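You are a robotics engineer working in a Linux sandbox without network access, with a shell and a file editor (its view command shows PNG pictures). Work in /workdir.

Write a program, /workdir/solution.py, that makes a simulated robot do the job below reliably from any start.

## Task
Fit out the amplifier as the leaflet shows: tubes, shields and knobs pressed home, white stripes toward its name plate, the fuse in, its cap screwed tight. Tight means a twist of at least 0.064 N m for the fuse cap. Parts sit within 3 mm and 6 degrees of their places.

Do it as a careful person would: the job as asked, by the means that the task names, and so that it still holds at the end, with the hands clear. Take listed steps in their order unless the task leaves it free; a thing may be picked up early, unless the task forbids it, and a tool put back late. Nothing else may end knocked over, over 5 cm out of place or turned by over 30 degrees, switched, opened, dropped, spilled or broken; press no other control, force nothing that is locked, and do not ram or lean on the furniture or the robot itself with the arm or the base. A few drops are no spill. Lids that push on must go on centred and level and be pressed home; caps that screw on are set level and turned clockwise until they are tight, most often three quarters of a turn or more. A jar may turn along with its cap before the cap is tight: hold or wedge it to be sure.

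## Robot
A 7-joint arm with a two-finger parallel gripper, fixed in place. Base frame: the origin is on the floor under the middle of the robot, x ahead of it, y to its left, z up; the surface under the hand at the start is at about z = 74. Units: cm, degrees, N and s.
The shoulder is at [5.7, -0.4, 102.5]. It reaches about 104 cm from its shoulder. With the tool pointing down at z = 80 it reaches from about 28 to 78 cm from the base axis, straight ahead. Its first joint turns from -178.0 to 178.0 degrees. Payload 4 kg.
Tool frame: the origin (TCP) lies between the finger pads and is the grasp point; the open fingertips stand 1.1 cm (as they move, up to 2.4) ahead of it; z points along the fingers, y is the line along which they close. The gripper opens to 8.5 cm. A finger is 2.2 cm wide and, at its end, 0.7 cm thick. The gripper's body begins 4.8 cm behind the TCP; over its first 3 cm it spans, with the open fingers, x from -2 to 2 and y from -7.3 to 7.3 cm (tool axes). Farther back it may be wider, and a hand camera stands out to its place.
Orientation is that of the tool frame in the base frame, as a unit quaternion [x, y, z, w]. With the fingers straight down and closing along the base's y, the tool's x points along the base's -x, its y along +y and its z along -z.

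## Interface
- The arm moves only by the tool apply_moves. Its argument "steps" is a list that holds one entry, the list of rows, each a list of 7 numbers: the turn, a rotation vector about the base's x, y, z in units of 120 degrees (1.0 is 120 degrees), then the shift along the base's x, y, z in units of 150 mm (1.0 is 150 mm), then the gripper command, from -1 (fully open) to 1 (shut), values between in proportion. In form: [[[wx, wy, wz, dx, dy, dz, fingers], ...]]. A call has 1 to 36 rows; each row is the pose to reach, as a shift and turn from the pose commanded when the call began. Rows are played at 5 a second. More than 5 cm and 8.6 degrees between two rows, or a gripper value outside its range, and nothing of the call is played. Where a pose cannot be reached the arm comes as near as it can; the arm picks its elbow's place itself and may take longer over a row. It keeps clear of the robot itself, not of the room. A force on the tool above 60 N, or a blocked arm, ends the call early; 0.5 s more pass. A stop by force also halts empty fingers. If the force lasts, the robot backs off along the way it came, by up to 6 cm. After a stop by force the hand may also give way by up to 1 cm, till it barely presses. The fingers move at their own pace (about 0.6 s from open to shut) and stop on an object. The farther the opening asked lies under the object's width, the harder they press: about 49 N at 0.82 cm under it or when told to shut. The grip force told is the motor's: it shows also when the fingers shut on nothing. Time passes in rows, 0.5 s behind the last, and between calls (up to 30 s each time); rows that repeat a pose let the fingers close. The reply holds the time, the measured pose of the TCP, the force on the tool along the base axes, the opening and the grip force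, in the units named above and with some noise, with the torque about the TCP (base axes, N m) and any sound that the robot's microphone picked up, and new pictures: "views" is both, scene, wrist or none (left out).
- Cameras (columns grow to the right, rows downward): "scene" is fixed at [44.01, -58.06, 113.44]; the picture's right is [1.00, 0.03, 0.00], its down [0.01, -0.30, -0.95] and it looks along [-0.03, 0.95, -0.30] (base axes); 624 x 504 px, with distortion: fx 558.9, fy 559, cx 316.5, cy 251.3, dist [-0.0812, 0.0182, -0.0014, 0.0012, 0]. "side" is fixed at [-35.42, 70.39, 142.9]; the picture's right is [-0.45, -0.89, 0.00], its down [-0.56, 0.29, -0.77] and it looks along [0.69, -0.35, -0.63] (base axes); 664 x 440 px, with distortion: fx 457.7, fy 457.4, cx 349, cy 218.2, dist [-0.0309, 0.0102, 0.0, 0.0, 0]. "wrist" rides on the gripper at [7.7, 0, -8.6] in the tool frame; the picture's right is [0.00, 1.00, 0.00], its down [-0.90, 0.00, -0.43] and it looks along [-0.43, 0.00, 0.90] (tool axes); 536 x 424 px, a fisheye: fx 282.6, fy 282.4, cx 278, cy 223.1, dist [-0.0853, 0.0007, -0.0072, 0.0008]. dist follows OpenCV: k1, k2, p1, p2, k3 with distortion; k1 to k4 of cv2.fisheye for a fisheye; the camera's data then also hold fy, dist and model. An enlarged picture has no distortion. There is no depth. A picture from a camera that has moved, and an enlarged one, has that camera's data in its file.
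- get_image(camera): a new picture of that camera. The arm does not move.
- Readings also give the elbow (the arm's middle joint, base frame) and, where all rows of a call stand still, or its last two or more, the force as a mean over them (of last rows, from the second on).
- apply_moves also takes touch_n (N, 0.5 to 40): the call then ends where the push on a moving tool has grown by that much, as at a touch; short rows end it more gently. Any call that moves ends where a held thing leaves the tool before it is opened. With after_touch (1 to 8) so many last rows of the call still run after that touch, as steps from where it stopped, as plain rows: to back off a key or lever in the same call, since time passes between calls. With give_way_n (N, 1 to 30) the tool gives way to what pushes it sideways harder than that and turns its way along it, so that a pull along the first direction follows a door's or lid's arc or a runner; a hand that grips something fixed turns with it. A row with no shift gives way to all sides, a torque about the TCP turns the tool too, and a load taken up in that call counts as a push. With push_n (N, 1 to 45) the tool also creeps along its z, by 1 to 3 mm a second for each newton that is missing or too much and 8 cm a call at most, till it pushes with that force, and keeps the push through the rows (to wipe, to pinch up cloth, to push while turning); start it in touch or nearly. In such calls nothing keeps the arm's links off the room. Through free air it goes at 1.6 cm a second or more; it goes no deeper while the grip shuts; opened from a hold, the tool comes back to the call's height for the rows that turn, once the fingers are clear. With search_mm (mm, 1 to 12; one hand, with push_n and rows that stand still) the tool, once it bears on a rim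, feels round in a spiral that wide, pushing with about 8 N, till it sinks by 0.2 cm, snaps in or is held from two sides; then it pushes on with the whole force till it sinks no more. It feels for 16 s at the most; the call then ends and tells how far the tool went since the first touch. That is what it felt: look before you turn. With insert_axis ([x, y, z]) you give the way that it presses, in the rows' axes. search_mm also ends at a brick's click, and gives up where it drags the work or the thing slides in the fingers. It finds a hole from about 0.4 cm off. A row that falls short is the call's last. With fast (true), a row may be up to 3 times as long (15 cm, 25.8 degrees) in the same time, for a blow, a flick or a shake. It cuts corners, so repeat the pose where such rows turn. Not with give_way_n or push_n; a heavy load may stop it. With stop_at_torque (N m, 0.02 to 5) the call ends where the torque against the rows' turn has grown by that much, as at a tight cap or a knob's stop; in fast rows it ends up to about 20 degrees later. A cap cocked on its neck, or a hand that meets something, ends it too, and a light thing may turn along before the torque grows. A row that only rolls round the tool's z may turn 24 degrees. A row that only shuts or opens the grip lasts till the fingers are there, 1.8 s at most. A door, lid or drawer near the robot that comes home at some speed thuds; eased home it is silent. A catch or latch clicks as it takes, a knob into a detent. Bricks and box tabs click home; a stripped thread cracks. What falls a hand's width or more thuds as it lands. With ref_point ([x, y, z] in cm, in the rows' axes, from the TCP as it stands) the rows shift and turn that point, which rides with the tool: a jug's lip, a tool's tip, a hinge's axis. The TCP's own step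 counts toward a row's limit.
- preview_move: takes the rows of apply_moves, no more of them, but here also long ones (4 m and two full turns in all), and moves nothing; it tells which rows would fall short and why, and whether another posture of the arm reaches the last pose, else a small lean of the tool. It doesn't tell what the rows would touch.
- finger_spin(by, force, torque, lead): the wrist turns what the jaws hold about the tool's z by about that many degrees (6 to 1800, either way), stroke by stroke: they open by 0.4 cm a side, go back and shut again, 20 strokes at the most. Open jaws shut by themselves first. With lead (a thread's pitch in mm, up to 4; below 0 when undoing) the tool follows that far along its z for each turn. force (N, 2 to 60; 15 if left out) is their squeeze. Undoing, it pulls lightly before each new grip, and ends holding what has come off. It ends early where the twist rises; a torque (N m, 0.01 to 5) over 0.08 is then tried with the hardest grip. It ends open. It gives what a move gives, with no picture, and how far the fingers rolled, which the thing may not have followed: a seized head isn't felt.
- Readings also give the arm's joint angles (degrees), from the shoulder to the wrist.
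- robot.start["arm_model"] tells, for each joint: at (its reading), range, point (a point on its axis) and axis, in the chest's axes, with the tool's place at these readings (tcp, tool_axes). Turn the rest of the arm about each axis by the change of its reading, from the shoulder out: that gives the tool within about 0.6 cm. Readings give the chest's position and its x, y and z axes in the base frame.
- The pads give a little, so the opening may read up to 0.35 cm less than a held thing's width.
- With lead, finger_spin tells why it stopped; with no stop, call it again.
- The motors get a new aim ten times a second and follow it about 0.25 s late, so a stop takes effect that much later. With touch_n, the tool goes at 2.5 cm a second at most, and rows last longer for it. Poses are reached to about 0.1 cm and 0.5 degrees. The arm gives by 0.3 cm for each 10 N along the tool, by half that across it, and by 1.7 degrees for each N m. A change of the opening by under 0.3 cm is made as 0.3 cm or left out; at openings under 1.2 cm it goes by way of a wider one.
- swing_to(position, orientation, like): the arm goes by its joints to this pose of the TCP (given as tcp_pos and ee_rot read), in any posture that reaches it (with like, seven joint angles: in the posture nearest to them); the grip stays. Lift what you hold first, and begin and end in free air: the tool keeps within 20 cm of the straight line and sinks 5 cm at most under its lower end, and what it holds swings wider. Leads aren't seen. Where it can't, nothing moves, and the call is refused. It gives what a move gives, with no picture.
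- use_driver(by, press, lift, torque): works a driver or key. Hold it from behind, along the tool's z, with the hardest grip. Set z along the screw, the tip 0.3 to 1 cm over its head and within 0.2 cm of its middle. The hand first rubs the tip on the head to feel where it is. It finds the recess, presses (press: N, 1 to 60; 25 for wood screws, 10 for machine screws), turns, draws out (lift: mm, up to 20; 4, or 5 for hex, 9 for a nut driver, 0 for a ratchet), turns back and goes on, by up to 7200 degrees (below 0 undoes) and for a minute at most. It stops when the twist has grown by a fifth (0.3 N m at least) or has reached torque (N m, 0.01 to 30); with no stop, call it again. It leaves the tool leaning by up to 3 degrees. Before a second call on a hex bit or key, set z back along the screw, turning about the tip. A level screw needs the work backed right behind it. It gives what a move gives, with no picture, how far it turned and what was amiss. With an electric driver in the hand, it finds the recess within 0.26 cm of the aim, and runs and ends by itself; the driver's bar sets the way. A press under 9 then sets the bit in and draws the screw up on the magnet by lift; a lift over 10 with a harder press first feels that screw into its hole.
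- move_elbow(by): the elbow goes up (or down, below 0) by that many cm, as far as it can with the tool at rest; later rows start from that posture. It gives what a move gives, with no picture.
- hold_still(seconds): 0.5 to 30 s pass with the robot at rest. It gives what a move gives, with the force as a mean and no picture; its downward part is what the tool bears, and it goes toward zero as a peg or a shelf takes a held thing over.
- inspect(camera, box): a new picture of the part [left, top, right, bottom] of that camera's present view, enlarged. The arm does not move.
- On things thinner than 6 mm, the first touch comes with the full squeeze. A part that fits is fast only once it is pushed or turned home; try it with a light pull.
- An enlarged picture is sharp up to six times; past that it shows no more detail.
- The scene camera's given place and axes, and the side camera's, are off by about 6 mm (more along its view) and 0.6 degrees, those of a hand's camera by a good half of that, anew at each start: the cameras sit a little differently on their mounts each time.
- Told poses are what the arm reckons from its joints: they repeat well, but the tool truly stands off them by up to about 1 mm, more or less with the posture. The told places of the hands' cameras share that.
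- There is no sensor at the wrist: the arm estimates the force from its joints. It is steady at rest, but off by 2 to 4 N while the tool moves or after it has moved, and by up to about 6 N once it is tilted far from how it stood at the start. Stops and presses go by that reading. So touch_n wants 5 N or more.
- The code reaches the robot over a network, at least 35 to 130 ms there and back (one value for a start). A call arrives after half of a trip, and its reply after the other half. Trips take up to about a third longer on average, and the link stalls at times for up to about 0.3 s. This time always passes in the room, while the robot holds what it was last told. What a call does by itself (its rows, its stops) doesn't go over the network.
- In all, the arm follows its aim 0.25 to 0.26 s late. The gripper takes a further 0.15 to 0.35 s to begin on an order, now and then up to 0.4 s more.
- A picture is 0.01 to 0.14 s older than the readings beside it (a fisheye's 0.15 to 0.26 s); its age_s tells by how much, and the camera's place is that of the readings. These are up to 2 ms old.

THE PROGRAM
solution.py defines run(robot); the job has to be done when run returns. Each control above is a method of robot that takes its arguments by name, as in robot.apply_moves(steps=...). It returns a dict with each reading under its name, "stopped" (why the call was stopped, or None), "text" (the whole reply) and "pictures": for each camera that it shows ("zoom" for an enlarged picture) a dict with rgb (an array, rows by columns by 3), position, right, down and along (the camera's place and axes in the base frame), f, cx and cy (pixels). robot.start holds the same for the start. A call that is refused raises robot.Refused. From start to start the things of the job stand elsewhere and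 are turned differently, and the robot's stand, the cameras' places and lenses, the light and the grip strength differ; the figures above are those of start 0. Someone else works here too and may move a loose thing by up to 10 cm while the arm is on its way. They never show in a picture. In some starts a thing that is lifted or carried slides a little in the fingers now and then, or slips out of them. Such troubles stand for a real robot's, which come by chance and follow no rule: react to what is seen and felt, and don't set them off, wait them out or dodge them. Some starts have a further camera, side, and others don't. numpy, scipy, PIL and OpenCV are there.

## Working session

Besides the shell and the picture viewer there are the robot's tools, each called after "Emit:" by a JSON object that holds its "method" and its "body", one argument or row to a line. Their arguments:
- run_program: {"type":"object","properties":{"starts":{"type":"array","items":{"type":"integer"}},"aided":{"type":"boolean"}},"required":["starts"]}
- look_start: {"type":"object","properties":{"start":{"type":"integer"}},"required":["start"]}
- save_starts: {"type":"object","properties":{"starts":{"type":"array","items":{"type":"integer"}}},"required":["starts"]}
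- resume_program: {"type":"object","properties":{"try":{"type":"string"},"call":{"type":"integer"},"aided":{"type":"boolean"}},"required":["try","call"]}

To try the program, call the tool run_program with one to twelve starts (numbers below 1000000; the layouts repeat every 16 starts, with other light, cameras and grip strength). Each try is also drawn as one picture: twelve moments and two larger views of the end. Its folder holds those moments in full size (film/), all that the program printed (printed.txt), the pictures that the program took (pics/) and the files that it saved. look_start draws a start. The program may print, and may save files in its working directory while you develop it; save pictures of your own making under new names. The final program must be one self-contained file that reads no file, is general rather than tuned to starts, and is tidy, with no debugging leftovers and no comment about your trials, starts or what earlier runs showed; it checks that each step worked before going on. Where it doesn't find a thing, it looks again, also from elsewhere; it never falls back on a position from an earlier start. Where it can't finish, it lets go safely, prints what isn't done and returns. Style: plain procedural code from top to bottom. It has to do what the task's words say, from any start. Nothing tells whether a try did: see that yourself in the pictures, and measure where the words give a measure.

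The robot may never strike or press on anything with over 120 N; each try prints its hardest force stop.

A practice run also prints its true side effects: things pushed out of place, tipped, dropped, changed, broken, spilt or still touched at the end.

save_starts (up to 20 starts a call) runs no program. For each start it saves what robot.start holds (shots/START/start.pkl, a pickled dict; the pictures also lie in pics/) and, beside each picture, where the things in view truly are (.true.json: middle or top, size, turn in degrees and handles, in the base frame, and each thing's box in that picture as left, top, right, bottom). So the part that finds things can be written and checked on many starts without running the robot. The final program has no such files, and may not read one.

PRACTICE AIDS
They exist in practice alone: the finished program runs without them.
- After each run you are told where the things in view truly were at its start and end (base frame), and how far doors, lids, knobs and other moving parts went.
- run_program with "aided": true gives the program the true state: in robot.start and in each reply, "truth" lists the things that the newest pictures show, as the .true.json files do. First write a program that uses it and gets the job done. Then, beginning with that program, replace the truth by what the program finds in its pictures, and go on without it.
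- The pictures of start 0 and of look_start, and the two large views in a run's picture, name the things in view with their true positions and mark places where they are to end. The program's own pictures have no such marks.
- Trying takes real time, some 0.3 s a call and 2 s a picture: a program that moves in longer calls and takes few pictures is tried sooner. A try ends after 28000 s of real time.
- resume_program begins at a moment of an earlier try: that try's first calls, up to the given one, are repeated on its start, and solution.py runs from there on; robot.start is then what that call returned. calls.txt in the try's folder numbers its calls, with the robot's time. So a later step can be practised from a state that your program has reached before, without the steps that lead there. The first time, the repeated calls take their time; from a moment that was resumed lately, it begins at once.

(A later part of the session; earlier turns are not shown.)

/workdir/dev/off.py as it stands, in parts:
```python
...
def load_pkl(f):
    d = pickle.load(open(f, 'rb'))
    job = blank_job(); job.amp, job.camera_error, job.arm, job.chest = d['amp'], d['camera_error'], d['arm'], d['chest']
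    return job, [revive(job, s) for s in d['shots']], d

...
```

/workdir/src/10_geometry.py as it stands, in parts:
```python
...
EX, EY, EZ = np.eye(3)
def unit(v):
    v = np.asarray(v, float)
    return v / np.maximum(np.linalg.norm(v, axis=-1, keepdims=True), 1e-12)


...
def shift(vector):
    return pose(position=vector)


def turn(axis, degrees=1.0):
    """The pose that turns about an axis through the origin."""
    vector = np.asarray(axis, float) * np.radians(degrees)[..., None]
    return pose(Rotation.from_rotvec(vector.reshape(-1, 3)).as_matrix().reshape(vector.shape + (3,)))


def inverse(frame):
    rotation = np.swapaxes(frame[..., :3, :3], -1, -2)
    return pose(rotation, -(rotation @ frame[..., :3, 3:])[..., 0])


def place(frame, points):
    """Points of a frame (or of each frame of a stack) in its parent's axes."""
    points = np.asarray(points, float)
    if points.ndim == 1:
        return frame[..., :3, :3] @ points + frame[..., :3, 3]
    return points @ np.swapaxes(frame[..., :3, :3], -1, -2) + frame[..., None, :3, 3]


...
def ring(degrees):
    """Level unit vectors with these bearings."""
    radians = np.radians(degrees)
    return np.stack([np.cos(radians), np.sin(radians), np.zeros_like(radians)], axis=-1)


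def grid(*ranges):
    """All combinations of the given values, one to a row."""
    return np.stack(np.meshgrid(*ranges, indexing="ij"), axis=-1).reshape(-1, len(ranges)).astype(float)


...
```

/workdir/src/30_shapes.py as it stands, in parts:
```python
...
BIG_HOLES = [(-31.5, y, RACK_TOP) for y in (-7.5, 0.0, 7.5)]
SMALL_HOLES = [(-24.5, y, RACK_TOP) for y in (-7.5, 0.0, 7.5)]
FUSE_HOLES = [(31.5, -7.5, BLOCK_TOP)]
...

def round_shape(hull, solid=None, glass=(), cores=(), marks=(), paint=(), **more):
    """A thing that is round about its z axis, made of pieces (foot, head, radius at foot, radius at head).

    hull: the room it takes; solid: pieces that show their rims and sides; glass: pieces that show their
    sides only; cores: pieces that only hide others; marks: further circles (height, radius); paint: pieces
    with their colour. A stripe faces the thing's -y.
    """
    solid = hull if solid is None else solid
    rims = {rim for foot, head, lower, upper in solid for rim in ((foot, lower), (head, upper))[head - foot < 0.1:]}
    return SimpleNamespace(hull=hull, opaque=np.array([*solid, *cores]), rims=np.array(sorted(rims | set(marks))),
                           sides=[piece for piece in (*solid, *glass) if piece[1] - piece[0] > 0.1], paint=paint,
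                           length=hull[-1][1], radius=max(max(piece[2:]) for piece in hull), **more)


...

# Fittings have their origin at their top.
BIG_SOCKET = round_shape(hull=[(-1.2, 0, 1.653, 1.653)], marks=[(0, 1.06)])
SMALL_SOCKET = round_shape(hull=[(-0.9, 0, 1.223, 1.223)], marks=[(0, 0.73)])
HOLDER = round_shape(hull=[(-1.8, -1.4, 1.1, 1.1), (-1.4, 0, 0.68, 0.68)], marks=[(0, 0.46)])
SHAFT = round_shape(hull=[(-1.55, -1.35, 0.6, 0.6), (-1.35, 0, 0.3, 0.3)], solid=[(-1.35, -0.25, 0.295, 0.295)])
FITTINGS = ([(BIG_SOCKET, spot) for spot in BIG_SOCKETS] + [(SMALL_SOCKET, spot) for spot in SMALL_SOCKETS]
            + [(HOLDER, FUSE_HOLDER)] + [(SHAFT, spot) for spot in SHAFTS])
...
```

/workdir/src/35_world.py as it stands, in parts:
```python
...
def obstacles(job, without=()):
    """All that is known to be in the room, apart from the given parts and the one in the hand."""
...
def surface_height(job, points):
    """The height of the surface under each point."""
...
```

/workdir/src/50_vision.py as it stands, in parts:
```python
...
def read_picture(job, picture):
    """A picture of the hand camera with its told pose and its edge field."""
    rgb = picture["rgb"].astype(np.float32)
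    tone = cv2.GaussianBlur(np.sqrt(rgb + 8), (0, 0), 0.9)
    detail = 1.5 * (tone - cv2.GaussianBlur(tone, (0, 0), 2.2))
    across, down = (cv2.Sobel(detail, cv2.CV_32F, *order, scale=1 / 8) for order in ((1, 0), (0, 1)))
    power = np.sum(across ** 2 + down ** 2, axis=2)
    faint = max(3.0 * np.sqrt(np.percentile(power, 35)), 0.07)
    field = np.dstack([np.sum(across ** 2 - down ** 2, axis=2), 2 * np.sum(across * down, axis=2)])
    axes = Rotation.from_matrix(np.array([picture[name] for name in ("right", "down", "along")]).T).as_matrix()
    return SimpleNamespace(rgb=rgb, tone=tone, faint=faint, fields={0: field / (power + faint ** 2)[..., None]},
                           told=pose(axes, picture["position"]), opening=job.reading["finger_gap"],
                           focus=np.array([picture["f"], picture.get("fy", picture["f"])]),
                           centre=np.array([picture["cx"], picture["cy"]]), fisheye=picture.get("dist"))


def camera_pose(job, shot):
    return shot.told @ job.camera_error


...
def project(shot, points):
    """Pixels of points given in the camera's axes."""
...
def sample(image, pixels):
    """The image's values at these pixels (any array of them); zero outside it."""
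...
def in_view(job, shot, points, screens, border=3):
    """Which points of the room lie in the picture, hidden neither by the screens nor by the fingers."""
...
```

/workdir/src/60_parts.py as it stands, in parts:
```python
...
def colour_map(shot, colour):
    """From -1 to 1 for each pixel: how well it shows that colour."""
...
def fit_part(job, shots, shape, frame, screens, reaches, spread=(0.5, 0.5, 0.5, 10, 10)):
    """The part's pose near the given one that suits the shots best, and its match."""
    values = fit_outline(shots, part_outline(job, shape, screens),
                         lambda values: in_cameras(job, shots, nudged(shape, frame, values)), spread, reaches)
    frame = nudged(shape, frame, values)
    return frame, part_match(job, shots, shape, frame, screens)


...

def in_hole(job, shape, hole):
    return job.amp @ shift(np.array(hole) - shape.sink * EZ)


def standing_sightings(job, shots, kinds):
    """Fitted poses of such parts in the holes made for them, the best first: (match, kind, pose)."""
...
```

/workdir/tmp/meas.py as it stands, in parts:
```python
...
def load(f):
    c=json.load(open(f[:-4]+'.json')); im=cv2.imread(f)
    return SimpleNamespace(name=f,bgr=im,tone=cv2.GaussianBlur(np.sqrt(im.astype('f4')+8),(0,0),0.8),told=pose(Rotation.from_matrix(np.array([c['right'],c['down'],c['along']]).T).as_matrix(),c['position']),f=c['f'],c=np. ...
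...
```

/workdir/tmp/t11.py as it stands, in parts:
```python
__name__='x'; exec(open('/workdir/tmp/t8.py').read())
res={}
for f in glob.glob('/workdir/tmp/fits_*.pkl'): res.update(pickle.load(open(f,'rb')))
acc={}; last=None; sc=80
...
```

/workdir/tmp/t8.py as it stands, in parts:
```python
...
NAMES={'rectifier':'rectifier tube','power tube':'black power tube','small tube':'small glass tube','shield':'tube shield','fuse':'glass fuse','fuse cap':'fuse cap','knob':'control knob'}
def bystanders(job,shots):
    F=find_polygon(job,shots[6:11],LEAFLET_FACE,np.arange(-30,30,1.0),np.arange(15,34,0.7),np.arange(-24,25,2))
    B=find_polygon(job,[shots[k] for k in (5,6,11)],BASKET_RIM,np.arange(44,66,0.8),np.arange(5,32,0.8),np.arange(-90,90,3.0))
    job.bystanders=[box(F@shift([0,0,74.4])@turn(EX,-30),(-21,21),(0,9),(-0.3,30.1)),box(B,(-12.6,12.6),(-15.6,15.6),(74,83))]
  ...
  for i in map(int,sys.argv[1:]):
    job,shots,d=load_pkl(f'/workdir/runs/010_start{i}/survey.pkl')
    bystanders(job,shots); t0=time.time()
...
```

View /workdir/tmp/a.png

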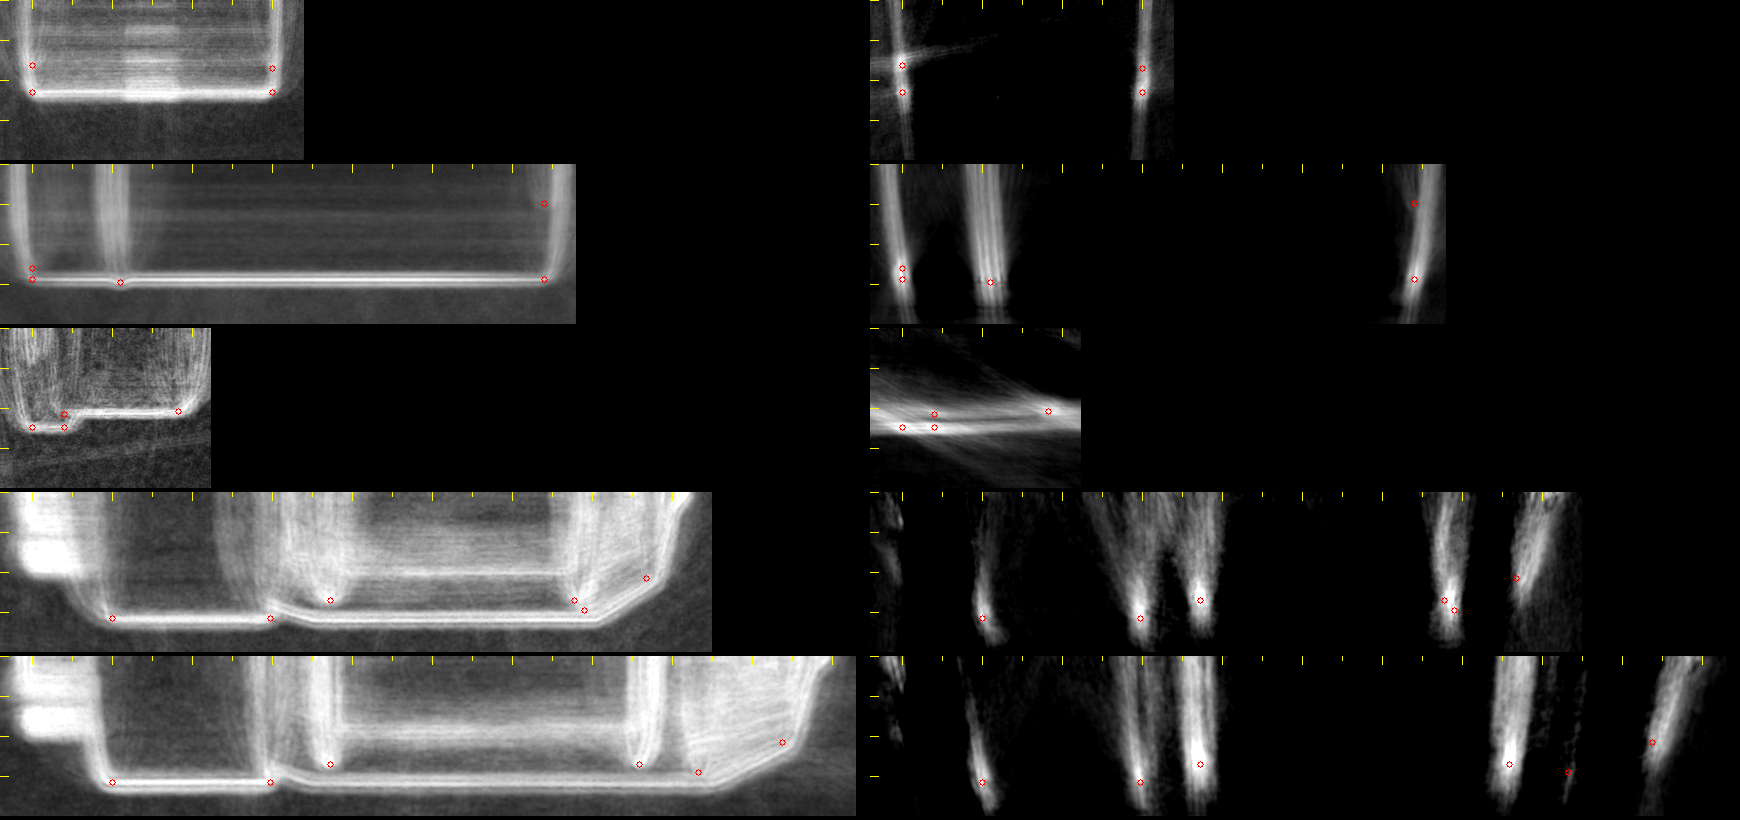

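```bash
cd /workdir && python3 - <<'EOF'
p='src/30_shapes.py'; s=open(p).read()
a=s.index('def round_shape'); b=s.index('# Fittings have')
s=s[:a]+'''def round_shape(hull, rims, sides=None, opaque=None, paint=(), **more):
    """A thing that is round about its z axis, made of pieces (foot, head, radius at foot, radius at head).

    hull: the room it takes; rims: the circles (height, radius) that it shows; sides: the pieces whose sides
    show; opaque: the pieces that hide others; paint: pieces with their colour.
    """
    sides = sides or hull
    return SimpleNamespace(hull=hull, rims=np.array(rims), sides=sides, opaque=np.array(opaque or sides), paint=paint,
                           length=hull[-1][1], radius=max(max(piece[2:]) for piece in hull), **more)


def big_tube(length, upper_disc, shoulder, crown, colour):
    base, cone = (1.0, 2.98, 1.58, 1.58), (shoulder, crown, 1.57, 1.13)
    return round_shape(
        hull=[(0, 1.0, 0.98, 0.98), (1.0, shoulder + 0.3, 1.6, 1.6), (shoulder + 0.3, length, 1.3, 1.3)],
        rims=[(1.0, 1.58), (2.98, 1.58), (3.73, 1.355), (upper_disc, 1.355), (crown - 0.07, 1.1)],
        sides=[base, (3.5, shoulder, 1.58, 1.58), cone],
        opaque=[(0, 1.0, 0.9, 0.9), base, (3.65, 3.73, 1.35, 1.35), (3.73, upper_disc, 0.7, 0.7),
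                (upper_disc - 0.08, upper_disc, 1.35, 1.35), (shoulder - 0.1, crown - 0.07, 1.45, 1.1)],
        paint=[(base, colour)], width=3.16, grip=(3.5, shoulder), holes=BIG_HOLES, sink=1.0,
        stripe=[(1.58, height) for height in np.linspace(1.25, 2.65, 8)])


# A part's origin is the middle of its foot, and its stripe (radius, height) faces its -y. grip: between which
# heights it may be held; holes: where it can stand, sink: how deep.
SHAPES = {
    "rectifier": big_tube(8.1, 6.8, 7.08, 7.82, "red"),
    "power tube": big_tube(9.9, 7.59, 8.42, 9.52, "black"),
    "small tube": round_shape(
        hull=[(0, 0.7, 0.65, 0.65), (0.7, 5.6, 1.05, 1.05)],
        rims=[(0.7, 1.05), (1.1, 1.05), (1.85, 0.89), (4.0, 0.89), (4.68, 0.9), (5.36, 0.72)],
        sides=[(0.7, 4.68, 1.05, 1.05), (4.68, 5.36, 0.9, 0.72)],
        opaque=[(0, 0.7, 0.6, 0.6), (0.7, 1.1, 1.05, 1.05), (1.77, 1.85, 0.89, 0.89), (1.85, 4.0, 0.5, 0.5),
                (3.92, 4.0, 0.89, 0.89), (4.68, 5.36, 0.9, 0.72)],
        width=2.1, grip=(1.4, 4.7), holes=SMALL_HOLES, sink=0.7, stripe=None),
    "shield": round_shape(
        hull=[(0, 6.4, 1.44, 1.44)], rims=[(0, 1.3), (0, 1.44), (1.1, 1.47), (6.4, 1.44), (6.4, 0.49)],
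        paint=[((0, 6.4, 1.44, 1.44), "metal")], width=2.88, grip=(1.3, 6.4), holes=[], sink=0.0, stripe=None),
    "fuse": round_shape(
        hull=[(0, 3.2, 0.315, 0.315)], rims=[(height, 0.315) for height in (0, 0.6, 2.6, 3.2)],
        opaque=[(0, 0.6, 0.315, 0.315), (2.6, 3.2, 0.315, 0.315)],
        width=0.63, grip=(0.0, 3.2), holes=FUSE_HOLES, sink=1.2, stripe=None),
    "fuse cap": round_shape(
        hull=[(0, 1.15, 1.15, 1.15), (1.15, 3.0, 1.19, 1.19)], rims=[(0, 0.81), (0, 1.15), (3.0, 1.15), (3.0, 0.85)],
        opaque=[(0, 3.0, 1.15, 1.15)],
        paint=[((0, 3.0, 1.15, 1.15), "black"), ((3.0, 3.01, 0.8, 0.0), "yellow"), ((-0.01, 0, 0.0, 1.1), "black")],
        width=2.36, grip=(0.2, 3.0), holes=[], sink=0.0, stripe=None),
    "knob": round_shape(
        hull=[(0, 0.42, 1.24, 1.24), (0.42, 1.83, 1.06, 1.05)], rims=[(0, 0.33), (0, 1.24), (0.42, 1.24), (1.83, 1.03)],
        paint=[((0.42, 1.83, 1.06, 1.05), "black"), ((1.83, 1.84, 1.0, 0.1), "black"), ((-0.01, 0, 0.1, 1.2), "black")],
        width=2.12, grip=(0.5, 1.8), holes=[], sink=0.0,
        stripe=[(1.09, height) for height in np.linspace(0.6, 1.7, 5)] + [(radius, 1.86) for radius in np.linspace(0.35, 0.95, 5)]),
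}

'''+s[b:]
s=s.replace('''BIG_SOCKET = round_shape(hull=[(-1.2, 0, 1.653, 1.653)], marks=[(0, 1.06)])
SMALL_SOCKET = round_shape(hull=[(-0.9, 0, 1.223, 1.223)], marks=[(0, 0.73)])
HOLDER = round_shape(hull=[(-1.8, -1.4, 1.1, 1.1), (-1.4, 0, 0.68, 0.68)], marks=[(0, 0.46)])
SHAFT = round_shape(hull=[(-1.55, -1.35, 0.6, 0.6), (-1.35, 0, 0.3, 0.3)], solid=[(-1.35, -0.25, 0.295, 0.295)])
''','''BIG_SOCKET = round_shape(hull=[(-1.2, 0, 1.653, 1.653)], rims=[(0, 1.653), (0, 1.06)])
SMALL_SOCKET = round_shape(hull=[(-0.9, 0, 1.223, 1.223)], rims=[(0, 1.223), (0, 0.73)])
HOLDER = round_shape(hull=[(-1.8, -1.45, 1.1, 1.1), (-1.45, 0, 0.68, 0.68)], rims=[(-1.8, 1.1), (-1.45, 1.1), (0, 0.68), (0, 0.46)])
SHAFT = round_shape(hull=[(-1.55, -1.35, 0.6, 0.6), (-1.35, 0, 0.3, 0.3)], rims=[(-1.35, 0.295)], sides=[(-1.35, -0.25, 0.295, 0.295)])
''')
open(p,'w').write(s)
EOF
cat > tmp/t12.py <<'EOF'
__name__='x'; exec(open('/workdir/tmp/t8.py').read())
res={}
for f in glob.glob('/workdir/tmp/fits_*.pkl'): res.update(pickle.load(open(f,'rb')))
src=open('/workdir/src/50_vision.py').read()
data={}
for s1,s2,k1,fl in ((0.9,2.2,3.0,0.07),(1.3,3.0,3.0,0.05),(1.3,3.0,2.2,0.04),(1.7,4.0,2.5,0.04)):
  exec(src.replace("(0, 0), 0.9)",f"(0, 0), {s1})").replace("(0, 0), 2.2)",f"(0, 0), {s2})").replace("max(3.0 *",f"max({k1} *").replace("35)), 0.07)",f"35)), {fl})"))
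  out={}; last=None; neg={}
  rng=np.random.default_rng(0)
  for (i,j),(k,f,m) in sorted(res.items()):
    if i!=last:
        job,shots,d=load_pkl(f'/workdir/runs/010_start{i}/survey.pkl'); last=i; job.bystanders=[]; th=obstacles(job)
    if d['names'][j][0]!=NAMES[k]: continue
    f2,m2=fit_part(job,shots[12+j:14+j],SHAPES[k],f,th,[0.15,0.1,0.07])
    _,m3=fit_part(job,shots[12+j:14+j],SHAPES[k],shift(ring(rng.uniform(0,360))*1.2)@f@turn(EX,25),th,[0.2,0.1,0.07])
    out.setdefault(k,[]).append(m2); neg.setdefault(k,[]).append(m3)
  print(s1,s2,k1,fl,' '.join(f"{k[:6]} {np.min(v):.2f}/{np.mean(v):.2f} n{np.mean(neg[k]):.2f}" for k,v in out.items()))
EOF
python3 tmp/t12.py
```

```text
0.9 2.2 3.0 0.07 fuse c 0.44/0.59 n-0.20 shield 0.38/0.61 n-0.03 knob 0.36/0.61 n-0.25 rectif 0.31/0.50 n-0.20 power  0.40/0.56 n-0.18
1.3 3.0 3.0 0.05 fuse c 0.53/0.64 n-0.21 shield 0.45/0.66 n-0.02 knob 0.41/0.66 n-0.25 rectif 0.34/0.53 n-0.19 power  0.44/0.59 n-0.19
1.3 3.0 2.2 0.04 fuse c 0.56/0.66 n-0.21 shield 0.50/0.69 n-0.02 knob 0.42/0.68 n-0.25 rectif 0.35/0.55 n-0.20 power  0.48/0.61 n-0.19
1.7 4.0 2.5 0.04 fuse c 0.61/0.67 n-0.21 shield 0.54/0.69 n-0.02 knob 0.44/0.71 n-0.25 rectif 0.33/0.56 n-0.20 power  0.50/0.61 n-0.19
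```

```bash
cd /workdir && sed -i 's/(0, 0), 0.9)/(0, 0), 1.25)/; s/(0, 0), 2.2)/(0, 0), 3.0)/; s/max(3.0 \* np.sqrt(np.percentile(power, 35)), 0.07)/max(2.4 * np.sqrt(np.percentile(power, 35)), 0.045)/' src/50_vision.py && python3 - <<'EOF'
p='/workdir/src/60_parts.py'; s=open(p).read()
a=s.index('def in_hole')
s=s[:a]+'''def oddness(job, shot, spots, things):
    """How little the surfaces at these spots look bare in the shot, from 0 to 1; -1 where it does not show them."""
    to_camera = inverse(camera_pose(job, shot))
    brightness = np.log(cv2.GaussianBlur(shot.rgb, (0, 0), 1.2).sum(axis=2) + 30)
    contrast = cv2.morphologyEx(brightness, cv2.MORPH_GRADIENT, np.ones((5, 5)))
    odd = np.maximum(np.clip((contrast - 0.12) / 0.15, 0, 1), np.clip(2 * colour_map(shot, "black"), 0, 1) / 2)
    shown = in_view(job, shot, spots + 0.1 * EZ, things, border=8)
    return np.where(shown, sample(odd, project(shot, place(to_camera, spots))), -1)


def odd_places(job, shots, low, high, highest):
    """Places of an area (in the amplifier's frame) where the shots show something unexplained, the oddest first."""
    xs, ys = np.arange(low[0], high[0], 0.3), np.arange(low[1], high[1], 0.3)
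    spots = place(job.amp, grid(xs, ys, [0]))
    spots[:, 2] = surface_height(job, spots)
    levels = spots[:, 2].reshape(len(xs), len(ys))
    plain = (ndimage.morphological_gradient(levels, 3) == 0) & (levels < highest)
    for hole in place(job.amp, BIG_HOLES + SMALL_HOLES + FUSE_HOLES):
        plain &= np.linalg.norm(spots - hole, axis=1).reshape(levels.shape) > 1.3
    things = [(frame, half + 0.15 * is_round, is_round) for frame, half, is_round in obstacles(job)]
    total, weight = np.zeros(levels.shape), np.zeros(levels.shape)
    for shot in shots:
        odd = oddness(job, shot, spots, things).reshape(levels.shape)
        steepness = unit(shot.told[:3, 3] - spots)[:, 2].reshape(levels.shape) ** 20
        trust = ndimage.binary_erosion(odd >= 0) * plain * steepness
        total, weight = total + trust * odd, weight + trust
    density = (ndimage.gaussian_filter(total / (weight + 1e-6), 2.5)
               / (0.3 + 0.7 * ndimage.gaussian_filter(1.0 * (weight > 1e-6), 2.5)))
    job.last = (total / (weight + 1e-6), weight, density)
    peaks = np.flatnonzero((density == ndimage.maximum_filter(density, 9)) & (density > 0.12))
    return [(density.flat[peak], spots[peak] + EZ) for peak in peaks[np.argsort(-density.flat[peaks])]]


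'''+s[a:]
open(p,'w').write(s)
EOF
cat > tmp/t13.py <<'EOF'
__name__='x'; exec(open('/workdir/tmp/t8.py').read())
ims=[]
for i in range(4,16):
    job,shots,d=load_pkl(f'/workdir/runs/010_start{i}/survey.pkl')
    bystanders(job,shots)
    S=standing_sightings(job,shots[:10],['rectifier','power tube','small tube','fuse'])
    for m,k,f in S:
        if m>0.35: job.parts.append(SimpleNamespace(kind=k,shape=SHAPES[k],pose=f))
    t0=time.time(); P=odd_places(job,shots[:10],(-53.5,-20.5),(54,25),78)
    o,w,den=job.last
    im=np.dstack([np.where(w>1e-6,0,90),o*255,o*255]).astype(np.uint8); im=np.ascontiguousarray(cv2.resize(im.transpose(1,0,2)[::-1],None,fx=1.7,fy=1.7))
    txt=[]; seen=set()
    for v,p in P:
        q=place(inverse(job.amp),p)
        t=min(d['truth'].items(),key=lambda t:np.linalg.norm((p-t[1]['centre'])[:2])-(t[1]['size'][2]/2 if t[1].get('tilt',0)>40 else 0)); e=np.linalg.norm((p-t[1]['centre'])[:2]); ok=e<t[1]['size'][2]/2+1.2 and t[1]['size'][0]<5
        if not ok or t[0] not in seen: txt.append(f"{v:.2f}"+(t[1]['name'].split()[-1][:3] if ok else '-'))
        if ok: seen.add(t[0])
        cv2.circle(im,(int((q[0]+53.5)/.3*1.7),int((25-q[1])/.3*1.7)),5,(0,255,0) if ok else (0,0,255))
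    print(i,round(time.time()-t0,1),' '.join(txt[:20]),'| hole',[round(float(m),2) for m,_,_ in S[4:6]])
    ims.append(im)
cv2.imwrite('/workdir/tmp/a.png',np.vstack([np.hstack(ims[i:i+3]) for i in range(0,12,3)]))
EOF
python3 tmp/t13.py
```

```text
Traceback (most recent call last):
  File "/workdir/tmp/t13.py", line 15, in <module>
    t=min(d['truth'].items(),key=lambda t:np.linalg.norm((p-t[1]['centre'])[:2])-(t[1]['size'][2]/2 if t[1].get('tilt',0)>40 else 0)); e=np.linalg.norm((p-t[1]['centre'])[:2]); ok=e<t[1]['size'][2]/2+1.2 and t[1]['size'][0]<5
                                                                                                                                                                                      ~~~~^^^^^^^^
KeyError: 'size'
```

View /workdir/tmp/a.png

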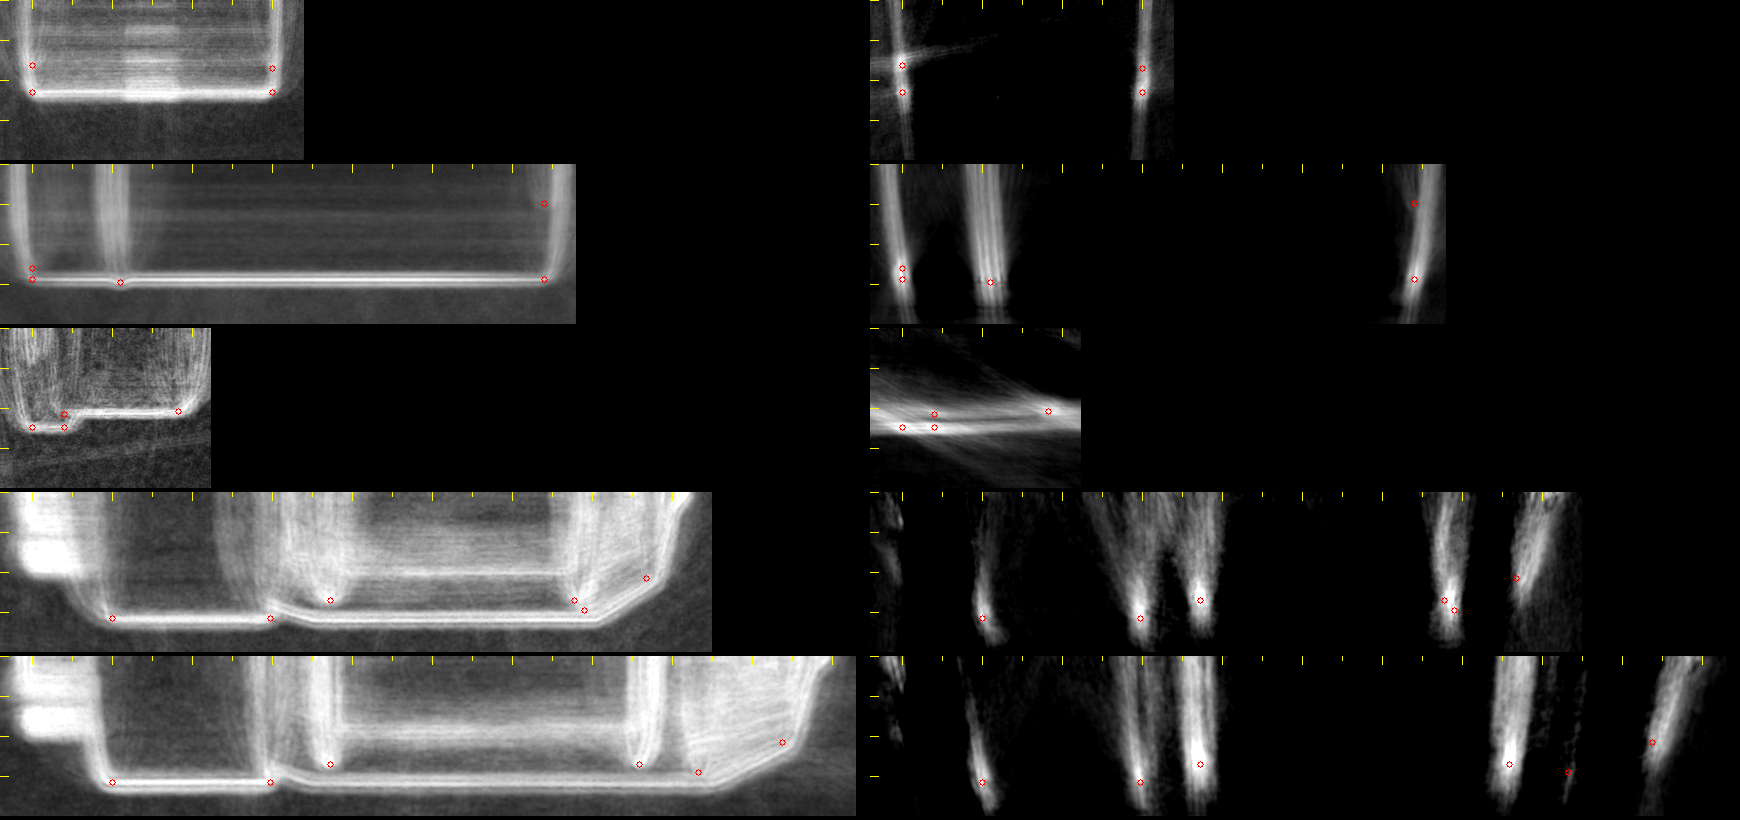

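```bash
cd /workdir && sed -i "s/^    bystanders(job,shots)$/    bystanders(job,shots); d['truth']={k:t for k,t in d['truth'].items() if t['name'] in NAMES.values()}/" tmp/t13.py && python3 tmp/t13.py
```

```text
4 1.2 0.91tub 0.86kno 0.85tub 0.80shi 0.80cap 0.78kno 0.76shi 0.70shi 0.44- 0.42tub 0.35tub 0.33- 0.33- 0.31- 0.28- 0.28- 0.27- 0.26fus 0.25- 0.24- | hole [0.48, 0.25]
5 1.1 0.88tub 0.84cap 0.82tub 0.81shi 0.77kno 0.75shi 0.74shi 0.72kno 0.51fus 0.50- 0.48- 0.48- 0.44- 0.42- 0.38- 0.34- 0.33- 0.24- 0.24- 0.20- | hole [0.5, 0.18]
6 1.1 0.91shi 0.91tub 0.87tub 0.81cap 0.80kno 0.80shi 0.76kno 0.72shi 0.50- 0.50- 0.42- 0.41fus 0.41- 0.37- 0.36- 0.33- 0.31- 0.30- 0.30- 0.30- | hole [0.43, 0.24]
7 1.1 0.95shi 0.91tub 0.85cap 0.83tub 0.79kno 0.77kno 0.71shi 0.59- 0.51- 0.50- 0.49tub 0.49shi 0.48- 0.40- 0.35- 0.35- 0.34- 0.33- 0.32- 0.32- | hole [0.45, 0.22]
8 1.1 0.93shi 0.84tub 0.83tub 0.82shi 0.78kno 0.77cap 0.74kno 0.44tub 0.44tub 0.40- 0.39- 0.39tub 0.35- 0.35- 0.34- 0.31- 0.30- 0.28- 0.27- 0.24- | hole [0.46, 0.24]
9 1.1 0.83tub 0.82kno 0.82tub 0.81shi 0.81cap 0.79kno 0.79shi 0.68shi 0.67shi 0.55- 0.50- 0.50tub 0.46- 0.43- 0.42tub 0.35tub 0.31- 0.31- 0.31fus 0.29- | hole [0.45, 0.19]
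10 1.1 0.91tub 0.90cap 0.85shi 0.83tub 0.80shi 0.78kno 0.76kno 0.73shi 0.46tub 0.44- 0.44tub 0.37tub 0.33- 0.32- 0.26- 0.26- 0.24fus 0.24- 0.24- 0.23- | hole [0.47, 0.25]
11 1.1 0.82shi 0.81kno 0.81shi 0.81tub 0.80tub 0.80kno 0.77shi 0.70cap 0.55tub 0.54tub 0.48tub 0.47- 0.41- 0.40- 0.39- 0.39- 0.37- 0.36tub 0.32- 0.30- | hole [0.53, 0.22]
12 1.1 0.89shi 0.87tub 0.85shi 0.80kno 0.79tub 0.77kno 0.75cap 0.74shi 0.51- 0.50- 0.50- 0.47- 0.40- 0.40- 0.38- 0.37- 0.35- 0.25- 0.24- 0.24- | hole [0.4, 0.22]
13 1.0 0.82cap 0.82shi 0.81tub 0.80tub 0.79kno 0.77kno 0.74shi 0.69shi 0.54- 0.45tub 0.29- 0.26- 0.24- 0.23- 0.23- 0.21fus 0.21- 0.21- 0.20- 0.20- | hole [0.48, 0.22]
14 1.0 0.93shi 0.89tub 0.86tub 0.82shi 0.79shi 0.74kno 0.72cap 0.71kno 0.45tub 0.44- 0.44- 0.41- 0.40tub 0.37- 0.37tub 0.34- 0.34- 0.33- 0.33tub 0.31- | hole [0.45, 0.2]
15 1.1 0.88shi 0.86cap 0.86tub 0.85shi 0.79tub 0.77kno 0.75kno 0.68shi 0.45- 0.41- 0.32- 0.30- 0.28- 0.27- 0.27fus 0.26- 0.26- 0.26- 0.26- 0.24- | hole [0.46, 0.13]
```

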